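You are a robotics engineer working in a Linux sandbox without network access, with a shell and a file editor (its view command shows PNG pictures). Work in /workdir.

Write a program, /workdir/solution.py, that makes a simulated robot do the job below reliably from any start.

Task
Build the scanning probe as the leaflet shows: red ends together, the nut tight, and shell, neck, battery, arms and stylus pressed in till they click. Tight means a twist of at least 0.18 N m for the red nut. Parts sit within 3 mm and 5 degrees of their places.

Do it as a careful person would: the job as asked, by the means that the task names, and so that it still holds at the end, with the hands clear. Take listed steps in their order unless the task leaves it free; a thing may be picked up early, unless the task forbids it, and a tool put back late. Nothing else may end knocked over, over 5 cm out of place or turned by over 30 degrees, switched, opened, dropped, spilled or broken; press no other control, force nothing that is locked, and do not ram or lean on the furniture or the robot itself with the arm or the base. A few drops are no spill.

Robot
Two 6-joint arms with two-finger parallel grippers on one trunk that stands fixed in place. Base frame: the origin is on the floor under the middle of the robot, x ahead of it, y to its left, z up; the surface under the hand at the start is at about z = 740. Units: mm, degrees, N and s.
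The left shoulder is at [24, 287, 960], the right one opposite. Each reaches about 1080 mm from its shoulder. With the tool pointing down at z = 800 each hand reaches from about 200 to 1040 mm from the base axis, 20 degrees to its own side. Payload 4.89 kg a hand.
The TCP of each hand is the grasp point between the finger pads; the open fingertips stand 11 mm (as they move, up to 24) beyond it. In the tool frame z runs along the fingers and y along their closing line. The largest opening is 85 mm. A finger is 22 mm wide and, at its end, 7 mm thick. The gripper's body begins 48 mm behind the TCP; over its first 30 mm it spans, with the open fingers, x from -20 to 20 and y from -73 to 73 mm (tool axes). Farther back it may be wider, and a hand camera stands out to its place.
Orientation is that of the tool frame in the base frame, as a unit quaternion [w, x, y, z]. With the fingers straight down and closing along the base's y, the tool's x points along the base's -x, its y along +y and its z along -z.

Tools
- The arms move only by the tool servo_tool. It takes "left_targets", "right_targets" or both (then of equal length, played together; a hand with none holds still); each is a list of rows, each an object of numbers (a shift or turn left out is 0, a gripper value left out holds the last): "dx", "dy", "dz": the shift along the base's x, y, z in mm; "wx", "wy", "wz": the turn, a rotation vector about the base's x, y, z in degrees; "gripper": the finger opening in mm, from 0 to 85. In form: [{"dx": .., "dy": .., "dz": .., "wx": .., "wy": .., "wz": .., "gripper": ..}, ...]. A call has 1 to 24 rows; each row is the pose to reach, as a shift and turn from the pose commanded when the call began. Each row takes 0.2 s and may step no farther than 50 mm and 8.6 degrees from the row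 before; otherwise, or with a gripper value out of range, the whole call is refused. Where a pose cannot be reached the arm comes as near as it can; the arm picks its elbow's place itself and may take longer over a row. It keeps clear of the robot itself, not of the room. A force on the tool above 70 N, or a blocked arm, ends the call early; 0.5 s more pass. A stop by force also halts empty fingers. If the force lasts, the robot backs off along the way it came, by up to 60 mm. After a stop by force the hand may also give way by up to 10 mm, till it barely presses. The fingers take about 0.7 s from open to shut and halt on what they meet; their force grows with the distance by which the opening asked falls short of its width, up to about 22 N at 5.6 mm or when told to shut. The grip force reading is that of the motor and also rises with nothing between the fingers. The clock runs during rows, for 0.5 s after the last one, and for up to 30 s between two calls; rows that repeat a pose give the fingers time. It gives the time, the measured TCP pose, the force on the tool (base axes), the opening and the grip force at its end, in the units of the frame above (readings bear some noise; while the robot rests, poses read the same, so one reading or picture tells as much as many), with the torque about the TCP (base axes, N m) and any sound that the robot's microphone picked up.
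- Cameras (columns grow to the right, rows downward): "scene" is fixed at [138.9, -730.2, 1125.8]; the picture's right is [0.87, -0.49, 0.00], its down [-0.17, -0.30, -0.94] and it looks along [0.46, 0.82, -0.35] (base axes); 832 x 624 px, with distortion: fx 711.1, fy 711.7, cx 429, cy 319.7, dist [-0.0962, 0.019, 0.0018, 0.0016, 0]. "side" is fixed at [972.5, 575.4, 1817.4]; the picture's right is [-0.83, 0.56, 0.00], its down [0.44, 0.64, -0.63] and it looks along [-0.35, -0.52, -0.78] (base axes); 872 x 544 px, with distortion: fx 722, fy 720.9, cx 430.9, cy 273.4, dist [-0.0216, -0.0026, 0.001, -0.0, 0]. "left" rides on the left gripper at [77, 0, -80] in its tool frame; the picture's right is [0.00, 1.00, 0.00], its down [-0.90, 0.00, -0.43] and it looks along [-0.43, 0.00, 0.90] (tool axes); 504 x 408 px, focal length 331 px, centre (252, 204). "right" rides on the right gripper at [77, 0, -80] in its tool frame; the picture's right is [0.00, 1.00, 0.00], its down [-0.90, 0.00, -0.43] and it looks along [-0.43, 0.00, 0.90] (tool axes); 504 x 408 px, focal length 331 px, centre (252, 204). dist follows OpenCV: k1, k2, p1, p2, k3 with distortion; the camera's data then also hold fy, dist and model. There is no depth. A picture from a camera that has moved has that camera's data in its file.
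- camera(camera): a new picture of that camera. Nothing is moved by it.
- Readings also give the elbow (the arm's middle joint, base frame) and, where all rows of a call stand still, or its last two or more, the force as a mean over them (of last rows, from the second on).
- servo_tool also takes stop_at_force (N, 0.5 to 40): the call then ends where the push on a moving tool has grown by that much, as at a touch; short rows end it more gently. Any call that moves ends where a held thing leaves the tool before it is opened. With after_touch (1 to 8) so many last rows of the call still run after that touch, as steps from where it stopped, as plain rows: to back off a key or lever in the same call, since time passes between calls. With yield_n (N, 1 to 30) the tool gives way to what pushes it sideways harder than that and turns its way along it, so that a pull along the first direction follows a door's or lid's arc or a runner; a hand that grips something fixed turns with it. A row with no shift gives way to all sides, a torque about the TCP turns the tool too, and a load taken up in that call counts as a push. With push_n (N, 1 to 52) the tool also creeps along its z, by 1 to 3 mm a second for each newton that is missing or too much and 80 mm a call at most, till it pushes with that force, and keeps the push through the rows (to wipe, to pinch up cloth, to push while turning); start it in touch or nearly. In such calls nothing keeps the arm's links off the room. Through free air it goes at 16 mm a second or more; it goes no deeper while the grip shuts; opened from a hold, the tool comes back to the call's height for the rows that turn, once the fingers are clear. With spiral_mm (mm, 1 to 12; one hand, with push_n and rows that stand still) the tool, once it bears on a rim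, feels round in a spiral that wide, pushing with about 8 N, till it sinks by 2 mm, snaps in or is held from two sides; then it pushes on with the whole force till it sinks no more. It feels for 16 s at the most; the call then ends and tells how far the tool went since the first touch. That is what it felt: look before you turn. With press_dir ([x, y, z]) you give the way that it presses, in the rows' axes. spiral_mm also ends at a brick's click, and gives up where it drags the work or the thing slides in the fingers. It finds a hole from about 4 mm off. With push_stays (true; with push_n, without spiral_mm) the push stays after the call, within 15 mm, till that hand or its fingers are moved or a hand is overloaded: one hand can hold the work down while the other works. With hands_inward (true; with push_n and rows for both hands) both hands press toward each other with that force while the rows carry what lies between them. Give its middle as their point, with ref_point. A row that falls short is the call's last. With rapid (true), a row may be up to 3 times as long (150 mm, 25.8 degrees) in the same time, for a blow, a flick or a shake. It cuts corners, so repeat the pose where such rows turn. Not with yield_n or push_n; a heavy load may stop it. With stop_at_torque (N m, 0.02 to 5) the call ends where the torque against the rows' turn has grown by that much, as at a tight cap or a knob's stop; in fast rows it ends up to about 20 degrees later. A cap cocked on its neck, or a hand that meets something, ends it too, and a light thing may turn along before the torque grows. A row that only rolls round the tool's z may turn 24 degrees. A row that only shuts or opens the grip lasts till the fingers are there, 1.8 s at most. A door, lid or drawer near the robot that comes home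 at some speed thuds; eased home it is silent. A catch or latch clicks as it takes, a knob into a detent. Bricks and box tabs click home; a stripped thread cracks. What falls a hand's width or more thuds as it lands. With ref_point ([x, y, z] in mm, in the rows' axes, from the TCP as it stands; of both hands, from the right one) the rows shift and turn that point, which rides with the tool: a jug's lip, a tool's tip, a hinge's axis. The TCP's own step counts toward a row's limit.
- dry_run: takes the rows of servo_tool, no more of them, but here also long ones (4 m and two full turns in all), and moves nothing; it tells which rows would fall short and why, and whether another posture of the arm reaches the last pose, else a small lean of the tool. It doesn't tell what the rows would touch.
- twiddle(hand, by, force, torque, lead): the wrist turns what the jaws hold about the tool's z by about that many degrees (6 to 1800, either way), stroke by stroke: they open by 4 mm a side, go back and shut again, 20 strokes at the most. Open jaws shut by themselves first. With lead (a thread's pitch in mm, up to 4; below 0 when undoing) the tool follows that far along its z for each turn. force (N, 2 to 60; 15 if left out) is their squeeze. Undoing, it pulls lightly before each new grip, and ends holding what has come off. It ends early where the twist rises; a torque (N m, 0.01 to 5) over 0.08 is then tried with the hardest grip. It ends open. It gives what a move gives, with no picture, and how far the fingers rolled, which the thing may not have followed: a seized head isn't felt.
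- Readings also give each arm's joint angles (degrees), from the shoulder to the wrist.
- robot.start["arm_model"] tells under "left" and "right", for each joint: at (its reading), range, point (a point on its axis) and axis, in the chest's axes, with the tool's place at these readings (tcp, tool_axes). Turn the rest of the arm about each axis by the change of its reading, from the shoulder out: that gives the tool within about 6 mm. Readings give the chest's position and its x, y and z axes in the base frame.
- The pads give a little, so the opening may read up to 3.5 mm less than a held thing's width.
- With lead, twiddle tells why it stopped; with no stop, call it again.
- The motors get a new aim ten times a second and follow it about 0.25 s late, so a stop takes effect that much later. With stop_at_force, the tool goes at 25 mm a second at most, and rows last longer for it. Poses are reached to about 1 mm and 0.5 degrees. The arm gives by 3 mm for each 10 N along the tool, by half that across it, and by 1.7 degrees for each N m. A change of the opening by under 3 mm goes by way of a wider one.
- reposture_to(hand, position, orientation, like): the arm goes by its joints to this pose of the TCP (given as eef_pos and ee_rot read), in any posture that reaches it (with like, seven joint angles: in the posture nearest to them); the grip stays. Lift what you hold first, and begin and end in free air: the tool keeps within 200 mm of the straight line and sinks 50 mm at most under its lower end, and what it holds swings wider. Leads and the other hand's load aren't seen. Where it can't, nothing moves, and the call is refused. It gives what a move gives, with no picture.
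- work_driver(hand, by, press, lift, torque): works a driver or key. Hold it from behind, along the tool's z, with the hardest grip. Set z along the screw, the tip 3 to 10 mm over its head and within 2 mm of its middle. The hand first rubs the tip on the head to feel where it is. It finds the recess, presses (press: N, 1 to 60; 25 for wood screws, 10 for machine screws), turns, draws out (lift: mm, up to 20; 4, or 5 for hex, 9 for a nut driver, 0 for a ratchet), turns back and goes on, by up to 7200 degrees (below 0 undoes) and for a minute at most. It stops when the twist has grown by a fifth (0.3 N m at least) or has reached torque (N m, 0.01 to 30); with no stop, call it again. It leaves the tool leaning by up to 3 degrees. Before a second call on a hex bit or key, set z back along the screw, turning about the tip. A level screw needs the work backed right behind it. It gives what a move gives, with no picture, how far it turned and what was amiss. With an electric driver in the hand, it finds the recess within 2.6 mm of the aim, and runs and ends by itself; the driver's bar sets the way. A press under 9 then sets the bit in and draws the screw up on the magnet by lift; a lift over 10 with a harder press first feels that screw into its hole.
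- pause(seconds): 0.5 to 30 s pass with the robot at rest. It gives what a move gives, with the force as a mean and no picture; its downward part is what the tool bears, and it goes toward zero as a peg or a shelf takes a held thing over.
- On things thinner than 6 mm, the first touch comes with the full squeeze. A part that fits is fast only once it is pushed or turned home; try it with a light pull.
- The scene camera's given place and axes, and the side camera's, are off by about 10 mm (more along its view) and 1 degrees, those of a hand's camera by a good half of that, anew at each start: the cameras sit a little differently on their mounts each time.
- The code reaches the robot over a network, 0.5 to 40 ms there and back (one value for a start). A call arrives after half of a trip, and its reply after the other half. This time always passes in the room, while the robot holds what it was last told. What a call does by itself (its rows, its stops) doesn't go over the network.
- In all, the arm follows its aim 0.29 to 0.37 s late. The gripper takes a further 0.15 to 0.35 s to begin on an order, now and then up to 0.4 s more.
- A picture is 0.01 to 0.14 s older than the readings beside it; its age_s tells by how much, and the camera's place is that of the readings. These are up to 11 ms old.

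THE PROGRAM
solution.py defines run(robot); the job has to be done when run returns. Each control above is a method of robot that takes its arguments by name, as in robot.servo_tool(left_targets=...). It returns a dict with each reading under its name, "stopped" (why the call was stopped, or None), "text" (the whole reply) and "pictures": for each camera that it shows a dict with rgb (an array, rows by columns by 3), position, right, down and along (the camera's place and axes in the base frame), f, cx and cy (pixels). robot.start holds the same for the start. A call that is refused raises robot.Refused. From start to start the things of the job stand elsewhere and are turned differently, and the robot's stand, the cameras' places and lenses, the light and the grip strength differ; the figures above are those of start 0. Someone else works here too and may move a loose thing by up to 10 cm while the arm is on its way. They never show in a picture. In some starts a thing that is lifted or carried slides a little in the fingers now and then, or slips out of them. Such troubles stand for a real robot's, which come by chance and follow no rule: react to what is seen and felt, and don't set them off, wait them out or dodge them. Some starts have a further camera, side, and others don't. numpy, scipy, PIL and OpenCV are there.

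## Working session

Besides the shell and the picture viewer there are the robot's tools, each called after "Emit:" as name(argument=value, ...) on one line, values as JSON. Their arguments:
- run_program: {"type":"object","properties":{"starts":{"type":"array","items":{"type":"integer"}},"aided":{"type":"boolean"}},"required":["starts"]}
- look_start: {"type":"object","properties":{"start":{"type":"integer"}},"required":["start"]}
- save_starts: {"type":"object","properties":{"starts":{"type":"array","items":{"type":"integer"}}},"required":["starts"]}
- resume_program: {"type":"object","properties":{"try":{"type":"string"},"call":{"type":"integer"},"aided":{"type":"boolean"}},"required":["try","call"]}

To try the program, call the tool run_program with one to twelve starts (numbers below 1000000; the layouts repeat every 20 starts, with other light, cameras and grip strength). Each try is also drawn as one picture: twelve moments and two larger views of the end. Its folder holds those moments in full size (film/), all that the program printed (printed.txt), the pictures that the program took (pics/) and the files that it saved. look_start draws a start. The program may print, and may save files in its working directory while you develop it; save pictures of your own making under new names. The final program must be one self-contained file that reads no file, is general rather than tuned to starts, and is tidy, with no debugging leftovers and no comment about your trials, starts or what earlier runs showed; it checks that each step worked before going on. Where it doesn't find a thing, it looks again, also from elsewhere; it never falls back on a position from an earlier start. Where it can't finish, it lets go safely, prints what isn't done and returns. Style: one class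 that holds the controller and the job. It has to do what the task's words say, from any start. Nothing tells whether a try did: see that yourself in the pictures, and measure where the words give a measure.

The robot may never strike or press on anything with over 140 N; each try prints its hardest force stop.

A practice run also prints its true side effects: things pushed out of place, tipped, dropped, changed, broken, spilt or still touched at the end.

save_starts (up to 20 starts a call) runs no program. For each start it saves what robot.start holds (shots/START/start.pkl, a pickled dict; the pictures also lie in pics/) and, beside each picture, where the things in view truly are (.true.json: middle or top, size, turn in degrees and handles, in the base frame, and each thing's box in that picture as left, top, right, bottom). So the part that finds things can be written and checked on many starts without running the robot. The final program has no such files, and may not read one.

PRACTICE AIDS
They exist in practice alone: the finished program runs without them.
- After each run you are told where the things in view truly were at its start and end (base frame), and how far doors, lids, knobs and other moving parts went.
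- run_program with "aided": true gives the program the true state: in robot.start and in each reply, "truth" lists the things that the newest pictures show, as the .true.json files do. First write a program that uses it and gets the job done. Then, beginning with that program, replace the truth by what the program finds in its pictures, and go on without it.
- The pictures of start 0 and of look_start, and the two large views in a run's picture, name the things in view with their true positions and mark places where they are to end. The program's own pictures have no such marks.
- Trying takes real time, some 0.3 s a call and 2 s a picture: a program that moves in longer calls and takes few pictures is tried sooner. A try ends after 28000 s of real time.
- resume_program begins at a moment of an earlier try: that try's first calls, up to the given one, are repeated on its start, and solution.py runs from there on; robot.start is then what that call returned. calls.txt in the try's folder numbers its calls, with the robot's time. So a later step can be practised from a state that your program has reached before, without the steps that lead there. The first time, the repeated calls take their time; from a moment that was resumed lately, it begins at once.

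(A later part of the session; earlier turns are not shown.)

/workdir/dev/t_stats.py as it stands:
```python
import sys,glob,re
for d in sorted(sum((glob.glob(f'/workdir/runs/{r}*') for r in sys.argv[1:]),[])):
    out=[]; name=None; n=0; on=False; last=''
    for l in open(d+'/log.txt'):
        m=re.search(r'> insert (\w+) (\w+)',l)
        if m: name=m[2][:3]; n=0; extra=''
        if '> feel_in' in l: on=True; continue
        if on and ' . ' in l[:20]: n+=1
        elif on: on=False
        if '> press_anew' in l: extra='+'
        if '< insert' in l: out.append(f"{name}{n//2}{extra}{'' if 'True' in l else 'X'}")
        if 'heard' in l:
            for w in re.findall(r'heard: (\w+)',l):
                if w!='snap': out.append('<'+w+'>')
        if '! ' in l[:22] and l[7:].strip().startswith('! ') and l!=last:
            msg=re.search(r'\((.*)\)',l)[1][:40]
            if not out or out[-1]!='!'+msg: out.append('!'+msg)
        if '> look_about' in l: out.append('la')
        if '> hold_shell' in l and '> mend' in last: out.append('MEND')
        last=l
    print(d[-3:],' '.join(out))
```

Emit:
run_program(starts=[142,143,144,145,5006,5007,5008,5009], aided=true)

```text
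start 142: the program ran to its end; ended at 908 s after 395 calls; force stops 0; side effects: none; picture: runs/017_start142/film.png
truly, at the start (base frame, mm): scanner base middle [483.0, -89.0, 755.0], turned -6.0 degrees; laser module middle [506.0, 192.0, 755.0], turned -162.0 degrees; camera module middle [606.0, 255.0, 755.0], turned -177.0 degrees; circuit board middle [540.0, 302.0, 759.0], turned -90.0 degrees; target hub middle [453.0, -169.0, 751.0], turned -11.0 degrees; scanner shell middle [535.0, 56.0, 765.0], turned -58.0 degrees; scanner neck middle [337.0, 89.0, 790.0], turned -36.0 degrees; grey battery middle [647.0, 366.0, 753.0], turned -87.0 degrees; red nut middle [678.0, 75.0, 748.0], turned -167.0 degrees; probe stylus middle [534.0, -236.0, 764.0], turned -90.0 degrees; target arm middle [652.0, -55.0, 763.0], turned -90.0 degrees; target arm middle [652.0, -105.0, 763.0], turned -90.0 degrees; target arm middle [652.0, -156.0, 763.0], turned -90.0 degrees; target arm middle [652.0, -206.0, 763.0], turned -90.0 degrees; module carton middle [850.0, -370.0, 770.0], turned -95.0 degrees; scanner leaflet middle [844.0, 28.0, 873.0], turned -100.0 degrees
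truly, at the end (base frame, mm): scanner base middle [414.0, 210.0, 755.0], turned -90.0 degrees; laser module middle [413.0, 253.0, 776.0], turned -162.0 degrees; camera module middle [415.0, 168.0, 776.0], turned 90.0 degrees; circuit board middle [414.0, 210.0, 777.0], turned -89.0 degrees; target hub middle [414.0, 242.0, 874.0], turned 1.0 degrees; scanner shell middle [414.0, 202.0, 782.0], turned -89.0 degrees; scanner neck middle [414.0, 242.0, 849.0], turned 0.0 degrees; grey battery middle [415.0, 175.0, 812.0], turned -89.0 degrees; red nut middle [414.0, 242.0, 893.0], turned -158.0 degrees; probe stylus middle [416.0, 94.0, 780.0], turned 1.0 degrees; target arm middle [471.0, 243.0, 874.0], turned 91.0 degrees; target arm middle [413.0, 299.0, 874.0], turned -179.0 degrees; target arm middle [357.0, 241.0, 874.0], turned -89.0 degrees; target arm middle [415.0, 185.0, 874.0], turned 1.0 degrees
The probe is built.
t 907.5 real 1582 built 14 {'snap': 9, 'pop': 1} twist -0.1

start 143: the program ran to its end; ended at 976 s after 453 calls; force stops 0; side effects: none; picture: runs/017_start143/film.png
truly, at the start (base frame, mm): scanner base middle [589.0, -49.0, 755.0], turned -103.0 degrees; laser module middle [858.0, 94.0, 755.0], turned -162.0 degrees; camera module middle [764.0, 208.0, 755.0], turned 162.0 degrees; circuit board middle [690.0, 352.0, 759.0], turned -90.0 degrees; target hub middle [686.0, 137.0, 751.0], turned -49.0 degrees; scanner shell middle [827.0, 376.0, 765.0], turned 98.0 degrees; scanner neck middle [902.0, 206.0, 790.0], turned 75.0 degrees; grey battery middle [537.0, 192.0, 753.0], turned -156.0 degrees; red nut middle [774.0, 87.0, 748.0], turned -30.0 degrees; probe stylus middle [684.0, -186.0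, 764.0], turned -90.0 degrees; target arm middle [802.0, -5.0, 763.0], turned -90.0 degrees; target arm middle [802.0, -55.0, 763.0], turned -90.0 degrees; target arm middle [802.0, -106.0, 763.0], turned -90.0 degrees; target arm middle [802.0, -156.0, 763.0], turned -90.0 degrees
truly, at the end (base frame, mm): scanner base middle [487.0, 61.0, 755.0], turned -89.0 degrees; laser module middle [485.0, 104.0, 776.0], turned 170.0 degrees; camera module middle [488.0, 19.0, 776.0], turned 91.0 degrees; circuit board middle [486.0, 61.0, 777.0], turned -88.0 degrees; target hub middle [486.0, 92.0, 874.0], turned 2.0 degrees; scanner shell middle [487.0, 53.0, 782.0], turned -89.0 degrees; scanner neck middle [486.0, 93.0, 849.0], turned 91.0 degrees; grey battery middle [487.0, 26.0, 812.0], turned -89.0 degrees; red nut middle [486.0, 93.0, 893.0], turned 7.0 degrees; probe stylus middle [489.0, -55.0, 780.0], turned 1.0 degrees; target arm middle [543.0, 94.0, 874.0], turned 92.0 degrees; target arm middle [484.0, 150.0, 874.0], turned -178.0 degrees; target arm middle [428.0, 91.0, 874.0], turned -88.0 degrees; target arm middle [488.0, 35.0, 874.0], turned 2.0 degrees
The probe is built.
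t 975.6 real 1678 built 14 {'snap': 8} twist 0.5

start 144: the program ran to its end; ended at 1029 s after 464 calls; force stops 0; side effects: none; picture: runs/017_start144/film.png
truly, at the start (base frame, mm): scanner base middle [599.0, -40.0, 755.0], turned 74.0 degrees; laser module middle [681.0, -18.0, 755.0], turned 52.0 degrees; camera module middle [453.0, -116.0, 755.0], turned -98.0 degrees; circuit board middle [540.0, 152.0, 759.0], turned -90.0 degrees; target hub middle [540.0, -282.0, 751.0], turned -53.0 degrees; scanner shell middle [663.0, 190.0, 765.0], turned 151.0 degrees; scanner neck middle [730.0, 34.0, 790.0], turned -154.0 degrees; grey battery middle [425.0, 112.0, 753.0], turned -95.0 degrees; red nut middle [414.0, -28.0, 748.0], turned -35.0 degrees; probe stylus middle [534.0, -386.0, 764.0], turned -90.0 degrees; target arm middle [652.0, -205.0, 763.0], turned -90.0 degrees; target arm middle [652.0, -255.0, 763.0], turned -90.0 degrees; target arm middle [652.0, -306.0, 763.0], turned -90.0 degrees; target arm middle [652.0, -356.0, 763.0], turned -90.0 degrees; module carton middle [850.0, -520.0, 770.0], turned -95.0 degrees; scanner leaflet middle [901.0, 7.0, 873.0], turned -98.0 degrees
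truly, at the end (base frame, mm): scanner base middle [568.0, -10.0, 755.0], turned -89.0 degrees; laser module middle [567.0, 33.0, 776.0], turned 53.0 degrees; camera module middle [569.0, -51.0, 776.0], turned 1.0 degrees; circuit board middle [568.0, -10.0, 777.0], turned -89.0 degrees; target hub middle [568.0, 23.0, 874.0], turned -90.0 degrees; scanner shell middle [568.0, -18.0, 782.0], turned -89.0 degrees; scanner neck middle [568.0, 22.0, 849.0], turned 180.0 degrees; grey battery middle [569.0, -45.0, 812.0], turned -89.0 degrees; red nut middle [568.0, 22.0, 893.0], turned -61.0 degrees; probe stylus middle [570.0, -126.0, 780.0], turned 1.0 degrees; target arm middle [625.0, 23.0, 874.0], turned 90.0 degrees; target arm middle [568.0, 80.0, 874.0], turned -180.0 degrees; target arm middle [510.0, 23.0, 874.0], turned -90.0 degrees; target arm middle [568.0, -35.0, 874.0], turned 0.0 degrees
Mishap: the battery has slipped.
Mishap: the battery has slipped.
The probe is built.
t 1029.1 real 1816 built 14 {'snap': 8} twist -0.6

start 145: the program ran to its end; ended at 984 s after 428 calls; force stops 0; side effects: none; picture: runs/017_start145/film.png
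truly, at the start (base frame, mm): scanner base middle [458.0, 180.0, 755.0], turned -61.0 degrees; laser module middle [559.0, 59.0, 755.0], turned -174.0 degrees; camera module middle [354.0, 213.0, 755.0], turned -80.0 degrees; circuit board middle [540.0, 302.0, 759.0], turned -90.0 degrees; target hub middle [558.0, -70.0, 751.0], turned 102.0 degrees; scanner shell middle [716.0, 296.0, 765.0], turned 15.0 degrees; scanner neck middle [652.0, -316.0, 790.0], turned -132.0 degrees; grey battery middle [643.0, 119.0, 753.0], turned -107.0 degrees; red nut middle [739.0, 134.0, 748.0], turned 129.0 degrees; probe stylus middle [534.0, -236.0, 764.0], turned -90.0 degrees; target arm middle [652.0, -55.0, 763.0], turned -90.0 degrees; target arm middle [652.0, -105.0, 763.0], turned -90.0 degrees; target arm middle [652.0, -156.0, 763.0], turned -90.0 degrees; target arm middle [652.0, -206.0, 763.0], turned -90.0 degrees; module carton middle [850.0, -370.0, 770.0], turned -95.0 degrees; scanner leaflet middle [878.0, -56.0, 873.0], turned -91.0 degrees
truly, at the end (base frame, mm): scanner base middle [465.0, 141.0, 755.0], turned -89.0 degrees; laser module middle [464.0, 184.0, 776.0], turned -163.0 degrees; camera module middle [466.0, 99.0, 776.0], turned 1.0 degrees; circuit board middle [465.0, 141.0, 777.0], turned -89.0 degrees; target hub middle [465.0, 173.0, 874.0], turned 90.0 degrees; scanner shell middle [465.0, 133.0, 782.0], turned -89.0 degrees; scanner neck middle [465.0, 173.0, 849.0], turned 0.0 degrees; grey battery middle [466.0, 106.0, 812.0], turned -90.0 degrees; red nut middle [465.0, 173.0, 893.0], turned 112.0 degrees; probe stylus middle [467.0, 25.0, 780.0], turned 1.0 degrees; target arm middle [522.0, 173.0, 874.0], turned 90.0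 degrees; target arm middle [465.0, 231.0, 874.0], turned -180.0 degrees; target arm middle [407.0, 173.0, 874.0], turned -90.0 degrees; target arm middle [465.0, 116.0, 874.0], turned 0.0 degrees
The probe is built.
t 984.3 real 1667 built 14 {'snap': 8} twist -0.8

start 5006: the program ran to its end; ended at 1375 s after 536 calls; force stops 0; side effects: none; picture: runs/017_start5006/film.png
truly, at the start (base frame, mm): scanner base middle [803.0, 263.0, 755.0], turned -3.0 degrees; laser module middle [708.0, 91.0, 755.0], turned 152.0 degrees; camera module middle [810.0, 345.0, 755.0], turned -15.0 degrees; circuit board middle [690.0, 302.0, 759.0], turned -90.0 degrees; target hub middle [676.0, -324.0, 751.0], turned -8.0 degrees; scanner shell middle [546.0, 118.0, 765.0], turned 57.0 degrees; scanner neck middle [653.0, -48.0, 790.0], turned -96.0 degrees; grey battery middle [743.0, 173.0, 753.0], turned -66.0 degrees; red nut middle [564.0, -6.0, 748.0], turned -106.0 degrees; probe stylus middle [684.0, -236.0, 764.0], turned -90.0 degrees; target arm middle [802.0, -55.0, 763.0], turned -90.0 degrees; target arm middle [802.0, -105.0, 763.0], turned -90.0 degrees; target arm middle [802.0, -156.0, 763.0], turned -90.0 degrees; target arm middle [802.0, -206.0, 763.0], turned -90.0 degrees
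truly, at the end (base frame, mm): scanner base middle [510.0, 250.0, 755.0], turned -150.0 degrees; laser module middle [548.0, 271.0, 776.0], turned 164.0 degrees; camera module middle [473.0, 229.0, 776.0], turned 30.0 degrees; circuit board middle [509.0, 250.0, 777.0], turned -150.0 degrees; target hub middle [676.0, -324.0, 751.0], turned -8.0 degrees; scanner shell middle [517.0, 239.0, 798.0], turned 113.0 degrees; scanner neck middle [653.0, -48.0, 790.0], turned -96.0 degrees; grey battery middle [743.0, 173.0, 753.0], turned -66.0 degrees; red nut middle [564.0, -6.0, 748.0], turned -106.0 degrees; probe stylus middle [684.0, -236.0, 764.0], turned -90.0 degrees; target arm middle [802.0, -55.0, 763.0], turned -90.0 degrees; target arm middle [802.0, -105.0, 763.0], turned -90.0 degrees; target arm middle [802.0, -156.0, 763.0], turned -90.0 degrees; target arm middle [802.0, -206.0, 763.0], turned -90.0 degrees
Mishap: the laser has slipped.
Mishap: the laser has slipped.
Mishap: the board doesn't go home.
Mishap: the shell has slipped.
Mishap: the shell can't be found.
Mishap: the shell can't be found.
Mishap: the shell can't be found.
Mishap: the shell can't be found.
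Not done: the shell, the neck, the battery, the hub, the nut, tightening the nut, the arm, the arm, the arm, the arm, the stylus.
t 1375.0 real 1783 built 4 {} twist 0.0

start 5007: the program ran to its end; ended at 1219 s after 700 calls; force stops 0; side effects: none; picture: runs/017_start5007/film.png
truly, at the start (base frame, mm): scanner base middle [472.0, -132.0, 755.0], turned 50.0 degrees; laser module middle [610.0, -139.0, 755.0], turned 93.0 degrees; camera module middle [469.0, 192.0, 755.0], turned 68.0 degrees; circuit board middle [540.0, 152.0, 759.0], turned -90.0 degrees; target hub middle [444.0, -342.0, 751.0], turned 75.0 degrees; scanner shell middle [600.0, 24.0, 765.0], turned 84.0 degrees; scanner neck middle [690.0, 61.0, 790.0], turned 54.0 degrees; grey battery middle [728.0, -17.0, 753.0], turned -170.0 degrees; red nut middle [741.0, -127.0, 748.0], turned -20.0 degrees; probe stylus middle [534.0, -386.0, 764.0], turned -90.0 degrees; target arm middle [652.0, -204.0, 763.0], turned -90.0 degrees; target arm middle [652.0, -254.0, 763.0], turned -90.0 degrees; target arm middle [652.0, -306.0, 763.0], turned -90.0 degrees; target arm middle [652.0, -356.0, 763.0], turned -90.0 degrees; module carton middle [850.0, -520.0, 770.0], turned -95.0 degrees; scanner leaflet middle [895.0, -37.0, 873.0], turned -88.0 degrees
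truly, at the end (base frame, mm): scanner base middle [439.0, 11.0, 755.0], turned -90.0 degrees; laser module middle [440.0, 54.0, 776.0], turned 63.0 degrees; camera module middle [439.0, -31.0, 776.0], turned 0.0 degrees; circuit board middle [439.0, 12.0, 777.0], turned 90.0 degrees; target hub middle [444.0, -342.0, 751.0], turned 75.0 degrees; scanner shell middle [439.0, 3.0, 782.0], turned -90.0 degrees; scanner neck middle [439.0, 43.0, 849.0], turned 89.0 degrees; grey battery middle [385.0, -181.0, 753.0], turned -170.0 degrees; red nut middle [741.0, -127.0, 748.0], turned -20.0 degrees; probe stylus middle [534.0, -386.0, 764.0], turned -90.0 degrees; target arm middle [652.0, -204.0, 763.0], turned -90.0 degrees; target arm middle [652.0, -254.0, 763.0], turned -90.0 degrees; target arm middle [652.0, -306.0, 763.0], turned -90.0 degrees; target arm middle [652.0, -356.0, 763.0], turned -90.0 degrees
Mishap: the board has slipped.
Mishap: the right hand can't reach [333. 180. 801.].
Mishap: the board doesn't go home.
Mishap: the neck has slipped.
Mishap: the battery doesn't go home.
Mishap: the battery doesn't go home.
Mishap: the battery doesn't go home.
Mishap: the battery doesn't go home.
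Mishap: the battery doesn't go home.
Not done: the battery, the hub, the nut, tightening the nut, the arm, the arm, the arm, the arm, the stylus.
t 1218.5 real 1528 built 6 {'snap': 2} twist 0.0

start 5008: the program ran to its end; ended at 1476 s after 676 calls; force stops 0; side effects: none; picture: runs/017_start5008/film.png
truly, at the start (base frame, mm): scanner base middle [479.0, -128.0, 755.0], turned -28.0 degrees; laser module middle [689.0, 229.0, 755.0], turned 145.0 degrees; camera module middle [410.0, 207.0, 755.0], turned -11.0 degrees; circuit board middle [540.0, 252.0, 759.0], turned -90.0 degrees; target hub middle [545.0, -392.0, 751.0], turned 136.0 degrees; scanner shell middle [467.0, 360.0, 765.0], turned -150.0 degrees; scanner neck middle [550.0, -17.0, 790.0], turned -166.0 degrees; grey battery middle [553.0, 68.0, 753.0], turned 156.0 degrees; red nut middle [418.0, 124.0, 748.0], turned 156.0 degrees; probe stylus middle [534.0, -286.0, 764.0], turned -90.0 degrees; target arm middle [652.0, -104.0, 763.0], turned -90.0 degrees; target arm middle [652.0, -154.0, 763.0], turned -90.0 degrees; target arm middle [652.0, -206.0, 763.0], turned -90.0 degrees; target arm middle [652.0, -256.0, 763.0], turned -90.0 degrees; module carton middle [850.0, -420.0, 770.0], turned -95.0 degrees; scanner leaflet middle [917.0, 23.0, 873.0], turned -94.0 degrees
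truly, at the end (base frame, mm): scanner base middle [680.0, 80.0, 755.0], turned -89.0 degrees; laser module middle [678.0, 123.0, 776.0], turned 147.0 degrees; camera module middle [681.0, 38.0, 776.0], turned -89.0 degrees; circuit board middle [679.0, 79.0, 777.0], turned 91.0 degrees; target hub middle [679.0, 112.0, 874.0], turned 91.0 degrees; scanner shell middle [680.0, 72.0, 782.0], turned -89.0 degrees; scanner neck middle [679.0, 112.0, 849.0], turned -89.0 degrees; grey battery middle [680.0, 45.0, 812.0], turned -89.0 degrees; red nut middle [679.0, 112.0, 893.0], turned 141.0 degrees; probe stylus middle [681.0, -36.0, 780.0], turned -179.0 degrees; target arm middle [737.0, 113.0, 874.0], turned 91.0 degrees; target arm middle [678.0, 169.0, 874.0], turned -179.0 degrees; target arm middle [622.0, 110.0, 874.0], turned -89.0 degrees; target arm middle [680.0, 54.0, 874.0], turned 1.0 degrees
Mishap: the board has slipped.
Mishap: the neck has slipped.
Mishap: the left hand can't reach [490. -15. 846.].
Mishap: the left hand can't reach [489. -14. 846.].
Mishap: the battery has slipped.
Mishap: the battery has slipped.
Mishap: the hub has slipped.
Mishap: the nut has slipped.
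Mishap: the stylus has slipped.
The probe is built.
t 1475.6 real 2174 built 14 {'snap': 8} twist 0.3

start 5009: the program ran to its end; ended at 1521 s after 643 calls; force stops 0; side effects: none; picture: runs/017_start5009/film.png
truly, at the start (base frame, mm): scanner base middle [481.0, -55.0, 755.0], turned -5.0 degrees; laser module middle [664.0, 131.0, 755.0], turned -142.0 degrees; camera module middle [553.0, 196.0, 755.0], turned 121.0 degrees; circuit board middle [490.0, 202.0, 759.0], turned -90.0 degrees; target hub middle [432.0, -202.0, 751.0], turned -3.0 degrees; scanner shell middle [347.0, 71.0, 765.0], turned 96.0 degrees; scanner neck middle [690.0, 8.0, 790.0], turned -172.0 degrees; grey battery middle [558.0, 40.0, 753.0], turned 36.0 degrees; red nut middle [693.0, -358.0, 748.0], turned -31.0 degrees; probe stylus middle [484.0, -336.0, 764.0], turned -90.0 degrees; target arm middle [602.0, -154.0, 763.0], turned -90.0 degrees; target arm middle [602.0, -204.0, 763.0], turned -90.0 degrees; target arm middle [602.0, -256.0, 763.0], turned -90.0 degrees; target arm middle [602.0, -306.0, 763.0], turned -90.0 degrees; battery carton middle [780.0, 380.0, 770.0], turned -84.0 degrees; module carton middle [800.0, -470.0, 770.0], turned -95.0 degrees
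truly, at the end (base frame, mm): scanner base middle [458.0, 60.0, 755.0], turned -89.0 degrees; laser module middle [457.0, 103.0, 776.0], turned 173.0 degrees; camera module middle [459.0, 18.0, 776.0], turned 1.0 degrees; circuit board middle [458.0, 60.0, 777.0], turned -89.0 degrees; target hub middle [432.0, -202.0, 751.0], turned -3.0 degrees; scanner shell middle [458.0, 52.0, 782.0], turned -89.0 degrees; scanner neck middle [525.0, 133.0, 754.0], turned 157.0 degrees; grey battery middle [558.0, 39.0, 753.0], turned 36.0 degrees; red nut middle [693.0, -358.0, 748.0], turned -31.0 degrees; probe stylus middle [484.0, -336.0, 764.0], turned -90.0 degrees; target arm middle [602.0, -154.0, 763.0], turned -90.0 degrees; target arm middle [602.0, -204.0, 763.0], turned -90.0 degrees; target arm middle [602.0, -256.0, 763.0], turned -90.0 degrees; target arm middle [602.0, -306.0, 763.0], turned -90.0 degrees; battery carton middle [780.0, 380.0, 770.0], turned -84.0 degrees
Mishap: the laser has slipped.
Mishap: the camera has slipped.
Mishap: the camera has slipped.
Mishap: the shell has slipped.
Mishap: the neck has slipped.
Mishap: the neck can't be picked up.
Mishap: the neck can't be picked up.
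Mishap: the neck can't be picked up.
Mishap: the neck can't be picked up.
Not done: the neck, the battery, the hub, the nut, tightening the nut, the arm, the arm, the arm, the arm, the stylus.
t 1521.3 real 1806 built 5 {'snap': 1} twist 0.0
```

```bash
cd /workdir/dev; python3 t_stats.py 017; cat > brief.sh <<'EOF'
#!/bin/sh
# brief.sh run from_time to_time : log without motion lines
awk -v a=$2 -v b=$3 '$1+0>=a && $1+0<=b' /workdir/runs/$1/log.txt | grep -v '^ *[0-9.]* *\. [lr] .*[0-9] $' | grep -v "> look_round\|> check_grip\|> free_place\|> find_work\|> proud\|< proud\|> mend\|> press\|> feel_in\|force=[0-9.]*$" | sed 's/  */ /g' | cut -c1-${4:-150}
EOF
chmod +x brief.sh; ./brief.sh 017_start144 280 450
```

```text
142 la la las2 boa1 cam1 she1 nec1 bat1 hub1 nut1 arm1 arm1 arm1 arm1 <pop> sty1+
143 la la las2 boa1 cam15 she6 nec6 bat1 hub1 nut1 arm1 arm1 arm1 arm1 sty1
144 la la las1 boa1 cam1 she1 nec1 !'the battery has slipped' la !'the battery has slipped' la bat1 hub1 nut1 arm13X arm1 arm1 arm1 arm1 sty1
145 la la la las1 boa5 cam2 she1 nec1 bat1 hub1 nut1 arm1 arm3 arm1 arm1 sty1
006 la la la !'the laser has slipped' la la la !'the laser has slipped' la las1 boa16X boa16X !"the board doesn't go home" boa1 cam1 !'the shell has slipped' la la la la la la !"the shell can't be found" la !"the shell can't be found" la !"the shell can't be found" la !"the shell can't be found"
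007 la la las2 !'the board has slipped' la la !"the right hand can't reach [333. 180. 8 boa16X boa16X !"the board doesn't go home" boa1 cam1 la she2 !'the neck has slipped' la nec1 la bat1+X bat16+X !"the battery doesn't go home" bat3+X bat1+X !"the battery doesn't go home" bat2+X bat2+X !"the battery doesn't go home" bat2+X bat1+X !"the battery doesn't go home" bat1+X bat2+X !"the battery doesn't go home"
008 la la las2 !'the board has slipped' la boa1 cam1 she1 !'the neck has slipped' !"the left hand can't reach [490. -15. 84 !"the left hand can't reach [489. -14. 84 la nec1 !'the battery has slipped' la !'the battery has slipped' la bat3 !'the hub has slipped' la la la hub1 !'the nut has slipped' la nut1 arm2 arm5 arm1 arm1 !'the stylus has slipped' la sty1
009 la la !'the laser has slipped' la las3 boa1 !'the camera has slipped' la !'the camera has slipped' la cam1 !'the shell has slipped' la la she2 !'the neck has slipped' la la la la la la la la la !"the neck can't be picked up" la la la la la la la la la la !"the neck can't be picked up" la la la la la la la !"the neck can't be picked up"
 280.0 . l [569.6 22.7 890.6] [ 0. -0.1 -0.5] n3 gNone err [ 0. -0.5 2.8] 0.4 F [-0.4 1. 6. ] T [0.08, 0.16, 0.02] w 11.0 force=6.6 heard: snap
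 281.1 < press -0.33
 281.1 < insert True
 284.0 > sits left neck 3.5
 284.0 TRUTH scanner neck [570. 23. 849.] 179.0 tilt 0
 284.0 LOOK 32 left
 284.0 fit 32 base 6 0.78 [569.6 -9.2 740. ] y-90.1 d [ 0. 0.1 -0. ] [ 0. 0. -0.]
 284.0 fit 32 neck 1 0.77 [569.7 22.9 799.4] y-0.1 d [ 0. -0.2 -0.1] [-0.1 -0.1 -0. ]
 284.0 < sits True
 284.0 > install battery
 284.0 > pick_up battery
 284.0 plan battery right 31.3 [425.1 112.7 740. ] y84.6 [569.6 -44.2 799.5] y89.9
 292.5 LOOK 33 right
 292.5 refind 33 battery 0.78 [425.1 112.7 740. ] y84.8 d [ 0. -0. -0.] [0. 0. 0.2]
 292.5 > take right battery
 300.6 ! take RuntimeError('the battery has slipped')
 300.6 ! pick_up RuntimeError('the battery has slipped')
 300.6 ! install RuntimeError('the battery has slipped')
 300.6 > recover 
 301.4 > install battery
 301.4 > pick_up battery
 301.4 > look_for battery
 309.0 TRUTH grey battery [428. 107. 753.] -95.0 tilt 0
 309.0 LOOK 34 left
 309.0 search battery 0.54 [426.6 106.8 740. ] y80.9 up [ 0. -0. 1.]
 309.0 search battery 0.32 [413.9 109.1 757.5] y81.5 up [-0. 1. -0.]
 309.0 search battery 0.28 [412.2 104.7 764.4] y140.9 up [-1. 0. -0.]
 309.0 search battery 0.75 [427.6 107. 766.8] y84.8 up [-0. -0. -1.]
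 309.0 > look_about left
 315.8 LOOK 35 left
 320.3 LOOK 36 left
 324.9 LOOK 37 left
 324.9 make_out battery [427.6 107. ] 0.77 [427.7 107.4 740. ] y84.7 up [-0. -0. 1.]
 324.9 plan battery right 31.4 [427.7 107.4 740. ] y84.7 [569.6 -44.2 799.5] y89.9
 336.8 LOOK 38 right
 336.8 refind 38 battery 0.73 [428.5 107.5 740. ] y84.6 d [ 0.2 -0.8 -0. ] [ 0. 0. -0.1]
 336.8 > take right battery
 344.2 < take True
 347.9 . r [457.1 76.6 799. ] [ 0. -0.2 85.5] n4 gNone err [ 0.4 -0.7 0.6] 0.2 F [-1.2 0.5 -0.2] T [0.02, -0.02, -0.06] w 0.2 stopped in row 4 (right 
 347.9 ! install RuntimeError('the battery has slipped')
 347.9 > recover 
 348.8 > install battery
 348.8 > pick_up battery
 348.8 > look_for battery
 357.8 TRUTH grey battery [455. 81. 753.] -94.0 tilt 0
 357.8 LOOK 39 left
 357.8 search battery 0.64 [452.5 81. 740. ] y85.5 up [-0. -0. 1.]
 357.8 search battery 0.50 [441.3 81.9 757.4] y87.8 up [0. 1. 0.]
 357.8 search battery 0.27 [451.1 83.8 764.3] y87.7 up [-1. 0. -0.]
 357.8 search battery 0.64 [454.1 81. 766.8] y85.7 up [-0. -0. -1.]
 357.8 > look_about left
 364.7 LOOK 40 left
 369.2 LOOK 41 left
 373.8 LOOK 42 left
 373.8 make_out battery [452.5 81. ] 0.79 [454.4 81.4 740. ] y86.0 up [-0. 0. 1.]
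 373.8 plan battery right 31.9 [454.4 81.4 740. ] y86.0 [569.6 -44.2 799.5] y89.9
 387.5 LOOK 43 right
 387.5 refind 43 battery 0.80 [455.2 81.2 740. ] y86.3 d [-0.1 -0.8 -0. ] [-0. 0. 0.2]
 387.5 > take right battery
 394.3 < take True
 400.5 > insert right battery
 401.9 TRUTH grey battery [570. -45. 834.] -90.0 tilt 0
 401.9 LOOK 44 right
 401.9 fit 44 battery 1 0.90 [570.5 -44.6 821. ] y89.8 d [-0.1 -0.6 0.3] [-0. 0.5 -0.1]
 401.9 fit 44 base 6 0.75 [570.3 -9. 740. ] y-90.0 d [0.7 0.2 0. ] [ 0. -0. 0.1]
 407.6 . r [570. -44.3 832.1] [ 0.2 -0.1 90.3] n5 gNone err [-0.3 -0.2 1.9] 0.5 F [-1.1 0.2 2.8] T [-0.13, 0.03, -0.02] w 34.1 force=6.9 heard: snap
 408.6 < press -0.07
 408.6 < insert True
 411.5 > sits right battery 3.5
 411.5 TRUTH grey battery [570. -44. 812.] -90.0 tilt 0
 411.5 LOOK 45 right
 411.5 fit 45 base 7 0.75 [570.3 -9.3 740. ] y-90.0 d [-0.1 -0.3 -0. ] [-0. -0. -0.]
 411.5 fit 45 battery 1 0.90 [570.3 -44.2 799.5] y90.3 d [0. 0.1 0. ] [-0. -0.1 0.3]
 411.5 < sits True
 411.5 > install hub
 411.5 > pick_up hub
 411.5 plan hub right 33.7 [ 539.7 -282.1 740. ] y37.0 [570.3 23. 863.6] y-0.0
 416.1 LOOK 46 right
 416.1 refind 46 hub 0.68 [ 539.9 -281.8 740. ] y37.6 d [0.5 0.1 0. ] [ 0. -0. 0.6]
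 416.1 > take right hub
 423.5 < take True
 431.2 > insert right hub
 432.6 TRUTH target hub [570. 23. 928.] -90.0 tilt 0
 432.6 LOOK 47 right
 432.6 fit 47 hub 1 0.81 [570.1 23. 917.1] y-0.1 d [-0.1 0. 0.2] [ 0. 0.7 -0.1]
 432.6 fit 47 base 7 0.74 [569.9 -9.6 740. ] y-90.0 d [-0.4 -0.3 -0. ] [0. 0. 0.]
 442.4 < press 0.25
 442.4 < insert True
 445.2 > sits right hub 3.5
 445.2 TRUTH target hub [570. 23. 874.] -90.0 tilt 0
 445.2 LOOK 48 right
 445.2 fit 48 base 7 0.79 [570. -9.3 740. ] y-90.0 d [ 0.1 0.2 -0. ] [ 0. -0. -0.]
 445.2 fit 48 hub 1 0.89 [569.7 22.9 863.7] y-0.2 d [-0.3 -0.1 0.1] [ 0. -0. -0.2]
 445.2 fit 48 hub 1 0.91 [569.4 22.9 864. ] y-0.2 d [-0.2 -0. 0.4] [-0. 0.1 0. ]
 445.2 < sits True
 445.2 > install nut
 445.2 > pick_up nut
 445.2 plan nut right 28.4 [414.6 -27.9 740. ] y30.0 [569.7 22.9 885.7] y29.8
 449.6 LOOK 49 right
 449.6 refind 49 nut 0.89 [414.3 -28.1 740. ] y30.0 d [-0.3 -0. -0. ] [0. 0. 0.]
 449.6 > take right nut
```

```bash
cd /workdir/dev; ./brief.sh 017_start5006 115 640 | head -150
```

```text
 115.6 LOOK 20 left
 115.6 refind 20 base 0.79 [833.9 215.3 740.7] y-7.0 d [-0.1 -0.3 -0. ] [ 0. -0. -0.2]
 115.6 > take left base
 123.8 < take True
 123.8 > set_down left
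 134.9 . l [510.6 249.8 764.1] [ 0.1 0.2 -150.2] n11 gNone err [ 0.4 -0.3 1.9] 0.2 F [-1.9 -0.6 -1.3] T [0.0, -0.03, 0.0] w 56.0 force=6.0 stopped in 
 137.8 TRUTH scanner base [510. 250. 755.] -150.0 tilt 0
 137.8 LOOK 21 left
 137.8 fit 21 base 1 0.62 [510. 250.4 740. ] y-150.2 d [-0. 0.4 0. ] [-0. -0. -0.2]
 137.8 > install laser
 137.8 > pick_up laser
 137.8 plan laser left 34.7 [708. 91.4 740. ] y-30.0 [547.3 271.7 761.2] y-0.2
 144.0 LOOK 22 left
 144.0 refind 22 laser 0.85 [707.9 91.8 740. ] y-30.0 d [-0.3 0.3 -0. ] [ 0. 0. -0.]
 144.0 > take left laser
 151.4 < take True
 152.9 DROP laser z 92
 157.9 ! install RuntimeError('the laser has slipped')
 157.9 > recover 
 158.8 > install laser
 158.8 > pick_up laser
 158.8 > look_for laser
 161.3 TRUTH laser module [701. 104. 751.] 75.0 tilt 90
 161.3 LOOK 23 left
 161.3 search laser 0.18 [558.8 10.5 740. ] y0.0 up [-0. 0. 1.]
 161.3 search laser 0.01 [829.1 375.4 750.9] y83.6 up [ 0. 1. -0.]
 161.3 search laser 0.01 [380.6 535.3 770.3] y0.0 up [-0. 0. -1.]
 161.3 > look_about left
 167.8 LOOK 24 left
 172.3 LOOK 25 left
 176.8 LOOK 26 left
 176.8 make_out laser [558.8 10.5] 0.16 [565.1 -5.6 733.9] y0.4 up [ 0.1 -0. 1. ]
 176.8 > look_about left
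 188.9 LOOK 27 left
 193.4 LOOK 28 left
 197.9 LOOK 29 left
 197.9 make_out laser [546.6 271.2] 0.00 [493.4 224. 768.4] y0.0 up [-0. -0. -1.]
 197.9 > look_about left
 209.1 LOOK 30 left
 213.6 LOOK 31 left
 218.2 LOOK 32 left
 218.2 make_out laser [707.9 91.8] 0.68 [715.5 100.5 750.9] y-105.3 up [-0. 1. 0.]
 218.2 rescue laser left 258.3 [715.5 100.5 750.9] y-105.3 up [-0. 1. 0.] -> [1. 0. 0.]
 230.0 LOOK 33 left
 230.0 refind 33 laser 0.79 [716. 101.9 750.9] y-104.9 d [-1.5 -0. -0.1] [0. 0.4 0. ]
 230.0 > take left laser
 237.3 < take True
 237.3 > set_down left
 257.2 rescue laser right 297.9 [490.2 -70.8 750.9] y118.3 up [1. 0. 0.] -> [-0. 0. 1.]
 272.1 TRUTH laser module [505. -72. 751.] 75.0 tilt 90
 272.1 LOOK 34 right
 272.1 refind 34 laser 0.79 [488.9 -67.3 750.9] y111.6 d [ 0. -3. -2.2] [ 0.6 -0. 0. ]
 272.1 > take right laser
 278.7 < take True
 278.7 > set_down right
 297.9 plan laser left 33.2 [490. -75. 740.] y-35.3 [547.3 271.7 761.2] y-0.2
 307.7 TRUTH laser module [490. -76. 755.] -142.0 tilt 0
 307.7 LOOK 35 left
 307.7 refind 35 laser 0.85 [489.9 -75. 740. ] y-35.3 d [-0.1 -0. -0. ] [-0. 0. -0.]
 307.7 > take left laser
 314.7 < take True
 316.6 . l [490.9 -74.7 846.4] [ -0.4 0. -35.4] n5 gNone err [ 1. 0.3 -1.1] 0.4 F [-0.2 0.7 -1.4] T [-0.01, 0.02, 0.0] w 0.0 stopped in row 5 (left ha
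 316.6 ! install RuntimeError('the laser has slipped')
 316.6 > recover 
 317.4 > install laser
 317.4 > pick_up laser
 317.4 > look_for laser
 326.3 TRUTH laser module [ 469. -105. 751.] 145.0 tilt 90
 326.3 LOOK 36 right
 326.3 search laser 0.06 [460. 187.7 740. ] y-0.0 up [-0. -0. 1.]
 326.3 search laser 0.61 [477.2 -92.4 750.9] y-33.4 up [ 0. 1. -0.]
 326.3 search laser 0.29 [ 471.4 -102.2 770.3] y-0.0 up [-0. -0. -1.]
 326.3 > look_about right
 333.3 LOOK 37 right
 337.8 LOOK 38 right
 342.4 LOOK 39 right
 342.4 make_out laser [ 468.4 -105.5] 0.82 [478. -92.5 750.9] y-34.9 up [-0. 1. 0.]
 342.4 rescue laser right 314.3 [478. -92.5 750.9] y-34.9 up [-0. 1. 0.] -> [-0. -0. 1.]
 351.4 LOOK 40 right
 351.4 refind 40 laser 0.82 [479. -91.7 750.9] y-35.2 d [ 0.3 0. -1.2] [ 0. -0.3 -0. ]
 351.4 > take right laser
 358.9 < take True
 358.9 > set_down right
 376.0 plan laser left 32.7 [475. -90. 740.] y-44.9 [547.3 271.7 761.2] y-0.2
 386.0 TRUTH laser module [475. -90. 755.] 123.0 tilt 0
 386.0 LOOK 41 left
 386.0 refind 41 laser 0.84 [475.2 -89. 740. ] y-44.9 d [-0.6 0.9 -0. ] [-0. 0. -0.]
 386.0 > take left laser
 393.5 < take True
 402.7 > insert left laser
 404.2 TRUTH laser module [549. 271. 795.] 168.0 tilt 0
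 404.2 LOOK 42 left
 404.2 fit 42 laser 1 0.72 [548.2 271.8 780.7] y0.1 d [ 0.5 0.1 -2.3] [ 0. -0.7 -0. ]
 404.2 fit 42 base 1 0.66 [510.4 250.2 740. ] y-150.3 d [ 0.4 -0.2 0. ] [ 0. -0. -0.1]
 409.4 . l [547.4 271.4 799.3] [-0. 0.7 -0.5] n5 gNone err [-0.4 0. 2.3] 0.2 F [ 0.6 -1.2 2.8] T [-0.02, -0.03, 0.03] w 21.6 force=5.0 stopped in row 
 410.5 < press 0.41
 410.5 < insert True
 413.4 > sits left laser 3.5
 413.4 TRUTH laser module [547. 271. 776.] 168.0 tilt 0
 413.4 LOOK 43 left
 413.4 fit 43 base 2 0.71 [510.3 250.1 740. ] y-150.3 d [-0.1 -0. 0. ] [ 0. 0. -0.]
 413.4 fit 43 laser 1 0.81 [547.5 271.4 761.1] y-0.3 d [-0.2 0. -0.2] [ 0.2 -0.1 0. ]
 413.4 < sits True
 413.4 > install board
 413.4 > pick_up board
 413.4 plan board left 21.9 [689.8 301.9 744. ] y-89.9 [510.3 250.1 761.2] y-150.3
 415.8 LOOK 44 left
 415.8 refind 44 board 0.82 [690.7 302.5 744. ] y-90.3 d [-0.6 0.9 -0. ] [-0. 0. -0.4]
 415.8 > take left board
 422.6 < take True
 427.2 DROP board z 103
 431.1 > insert left board
 432.6 TRUTH circuit board [507. 255. 783.] -151.0 tilt 23
 432.6 LOOK 45 left
 432.6 fit 45 board 1 0.13 [509.8 250.6 785.6] y-150.2 d [0. 0. 0.] [ 0. 0. -0.]
 432.6 fit 45 base 2 0.58 [510.3 250. 740. ] y-150.2 d [ 0. -0.1 -0. ] [ 0. -0. 0.1]
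 433.7 . l [510.6 249.9 822.1] [ 0. -0.3 -60.2] n6 gNone err [ 0.1 0.2 11.2] 0.1 F [0.6 0.2 0.7] T [0.0, 0.01, 0.0] w 4.2 force=6.0 stopped in row 3 (
 434.9 . l [510.8 249.8 822.1] [ 0. -0.3 -60.2] n11 gNone err [ 0.3 0.1 17.7] 0.1 F [-0.5 1. 0.9] T [-0.02, 0.02, 0.03] w 4.2 force=6.0 stopped in row
 435.9 . l [511.1 250.1 822.1] [ 0. -0.3 -60.2] n5 gNone err [-0.2 -0.1 11.2] 0.1 F [0.6 1.2 0.9] T [0.02, -0.02, -0.02] w 4.2 force=6.0 stopped in ro
 437.0 . l [511.1 250.1 822.1] [ 0. -0.3 -60.2] n11 gNone err [-0.2 -0.1 17.7] 0.1 F [-0.5 0.1 0.2] T [0.0, -0.03, -0.02] w 4.2 force=6.0 stopped in r
 438.0 . l [511.5 250. 822.2] [ 0. -0.3 -60.2] n5 gNone err [ 0.2 0.8 11.3] 0.1 F [0.3 0.5 1.5] T [0.02, 0.03, 0.04] w 4.2 force=6.0 stopped in row 3 
 439.1 . l [511.4 249.9 822.2] [ 0. -0.3 -60.2] n11 gNone err [ 0.1 0.7 17.8] 0.1 F [0.1 0.3 0.7] T [-0.04, -0.02, 0.01] w 4.2 force=6.0 stopped in ro
 440.1 . l [511.4 249.8 822.1] [ 0. -0.3 -60.2] n5 gNone err [ 0.9 1.1 11.2] 0.1 F [-0.6 -0.5 0.2] T [-0.02, -0.01, -0.02] w 4.2 force=6.0 stopped in 
 441.3 . l [511.5 249.9 822.1] [ -0. -0.4 -60.3] n11 gNone err [ 1. 1.2 17.7] 0.1 F [0.3 0.8 0.8] T [0.0, -0.01, 0.02] w 4.2 force=6.0 stopped in row 
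 442.3 . l [511.5 249.9 822.1] [ -0. -0.4 -60.3] n5 gNone err [ 1.9 0.7 11.2] 0.1 F [ 0.3 -1. 1.5] T [0.03, -0.03, 0.01] w 4.2 force=6.0 stopped in ro
 443.4 . l [511.4 249.9 822.1] [ -0. -0.4 -60.3] n11 gNone err [ 1.8 0.7 17.7] 0.1 F [ 0. -0.3 0.3] T [0.02, -0.08, 0.01] w 4.2 force=6.0 stopped in r
 444.4 . l [511.4 249.9 822.1] [ -0. -0.4 -60.3] n5 gNone err [ 1.8 -0.3 11.2] 0.1 F [ 0.4 -0.3 1. ] T [-0.02, -0.02, 0.03] w 4.2 force=6.0 stopped in
 445.6 . l [511.5 250. 822.1] [ -0. -0.4 -60.3] n11 gNone err [ 1.9 -0.2 17.7] 0.1 F [0.3 0.1 0.5] T [0.0, -0.01, 0.01] w 4.2 force=6.0 stopped in row
 446.6 . l [511.5 250.1 822.1] [ -0. -0.4 -60.3] n5 gNone err [ 1. -0.6 11.2] 0.1 F [ 1.3 -0.2 -0.7] T [-0.05, -0.01, 0.01] w 4.2 force=6.0 stopped in
 447.8 . l [511.4 250. 822.1] [ -0. -0.4 -60.3] n11 gNone err [ 0.9 -0.7 17.7] 0.1 F [ 0.5 -1. 1. ] T [-0.01, -0.03, -0.01] w 4.2 force=6.0 stopped in
 448.9 . l [511.7 250.2 822.1] [ -0. -0.4 -60.3] n5 gNone err [-0.5 -0.5 11.2] 0.1 F [ 0.5 0.7 -0.1] T [-0.01, 0.0, -0.02] w 4.2 force=6.0 stopped in 
 450.0 . l [511.6 250. 822.1] [ -0. -0.4 -60.3] n11 gNone err [-0.6 -0.7 17.7] 0.1 F [ 0.2 -0.9 1. ] T [0.01, 0.0, -0.01] w 4.2 force=6.0 stopped in r
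 451.0 . l [511.7 250. 822.1] [ -0. -0.4 -60.3] n5 gNone err [-0.7 0.7 11.2] 0.1 F [ 0.4 -0.2 1.2] T [0.0, -0.02, 0.01] w 4.2 force=6.0 stopped in row
 452.1 . l [511.7 250. 822.1] [ -0. -0.4 -60.3] n11 gNone err [-0.7 0.7 17.7] 0.1 F [0.7 0.5 0.9] T [0.01, -0.03, -0.01] w 4.2 force=6.0 stopped in ro
 453.1 . l [511.8 249.9 822.1] [ 0. -0.3 -60.3] n5 gNone err [ 0. 1.7 11.2] 0.1 F [-0.7 0.8 1.6] T [0.0, -0.04, 0.0] w 4.2 force=6.0 stopped in row 3 
 454.2 . l [511.8 250. 822.1] [ -0. -0.4 -59.7] n11 gNone err [ 0. 1.8 17.7] 0.4 F [ 1.2 -0.7 0.6] T [0.0, -0.06, 0.0] w 4.2 force=6.0 stopped in row 
 455.2 . l [512. 250.2 822.2] [ -0.2 -0.4 -59.9] n5 gNone err [ 1.5 2.5 11.3] 0.3 F [ 0.1 -2. 1.4] T [-0.13, 0.03, -0.02] w 4.2 force=6.0 stopped in r
 456.3 . l [511.9 250. 822.1] [ 0. -0.3 -60.1] n12 gNone err [ 1.4 2.3 17.7] 0.1 F [-0.3 -0.9 2.2] T [-0.07, 0.0, 0.01] w 4.2 force=6.0 stopped in row
 457.3 . l [511.9 249.9 822.1] [ 0.1 -0.1 -60.1] n5 gNone err [ 2.7 1.7 11.2] 0.3 F [-0.7 0. -0.1] T [-0.01, 0.04, 0.01] w 4.2 force=6.0 stopped in ro
 458.5 . l [511.9 249.9 822.1] [ 0.1 -0.1 -60.1] n11 gNone err [ 2.7 1.7 17.7] 0.3 F [0.4 0.2 0.3] T [-0.01, -0.03, 0.0] w 4.2 force=6.0 stopped in ro
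 459.5 . l [511.7 249.9 822.1] [ 0.1 -0.1 -60.1] n5 gNone err [ 3.2 0.5 11.2] 0.3 F [-0.5 0.1 0.7] T [0.03, 0.02, 0.02] w 4.2 force=6.0 stopped in row
 460.7 . l [511.1 250.5 822. ] [ 0. -0.8 -60.2] n11 gNone err [ 2.6 1.2 17.6] 0.4 F [ 0.9 -0.7 0.5] T [-0.02, -0.04, 0.01] w 4.2 force=6.0 stopped in 
 461.8 . l [511.2 250.4 822. ] [ 0. -0.8 -60.2] n5 gNone err [ 2.5 -0.3 11.1] 0.4 F [ 0.5 -0.8 1.1] T [-0.02, -0.03, -0.02] w 4.2 force=6.0 stopped in
 462.9 . l [511.6 250.3 821.9] [ -0.2 -0.4 -60.3] n11 gNone err [ 2.9 -0.4 17.5] 0.2 F [0.6 0.6 0.6] T [0.02, -0.01, 0.03] w 4.2 force=6.0 stopped in 
 463.9 . l [511.8 250.4 822.2] [ -0.2 -0.5 -60.3] n5 gNone err [ 2. -1.2 11.3] 0.3 F [ 1.2 -0.1 0.7] T [-0.03, -0.05, -0.06] w 4.2 force=6.0 stopped i
 465.0 . l [511.9 250.2 822.1] [ 0.2 -0.1 -60.3] n11 gNone err [ 2.1 -1.4 17.7] 0.3 F [-0.6 -0.6 1.2] T [-0.02, 0.02, -0.02] w 4.2 force=6.0 stopped i
 466.0 . l [512.1 250.4 822.1] [ 0.1 -0.2 -60.3] n5 gNone err [ 0.9 -1.2 11.2] 0.2 F [0. 0.3 2.1] T [0.0, 0.0, 0.0] w 4.2 force=6.0 stopped in row 3 (
 467.2 . l [512. 250.6 822.2] [ 0.1 -0.2 -60.3] n11 gNone err [ 0.8 -1. 17.8] 0.2 F [ 0.6 -1. 1.1] T [-0.03, -0.01, -0.01] w 4.2 force=6.0 stopped in 
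 468.5 < insert False
 468.5 > insert left board
```

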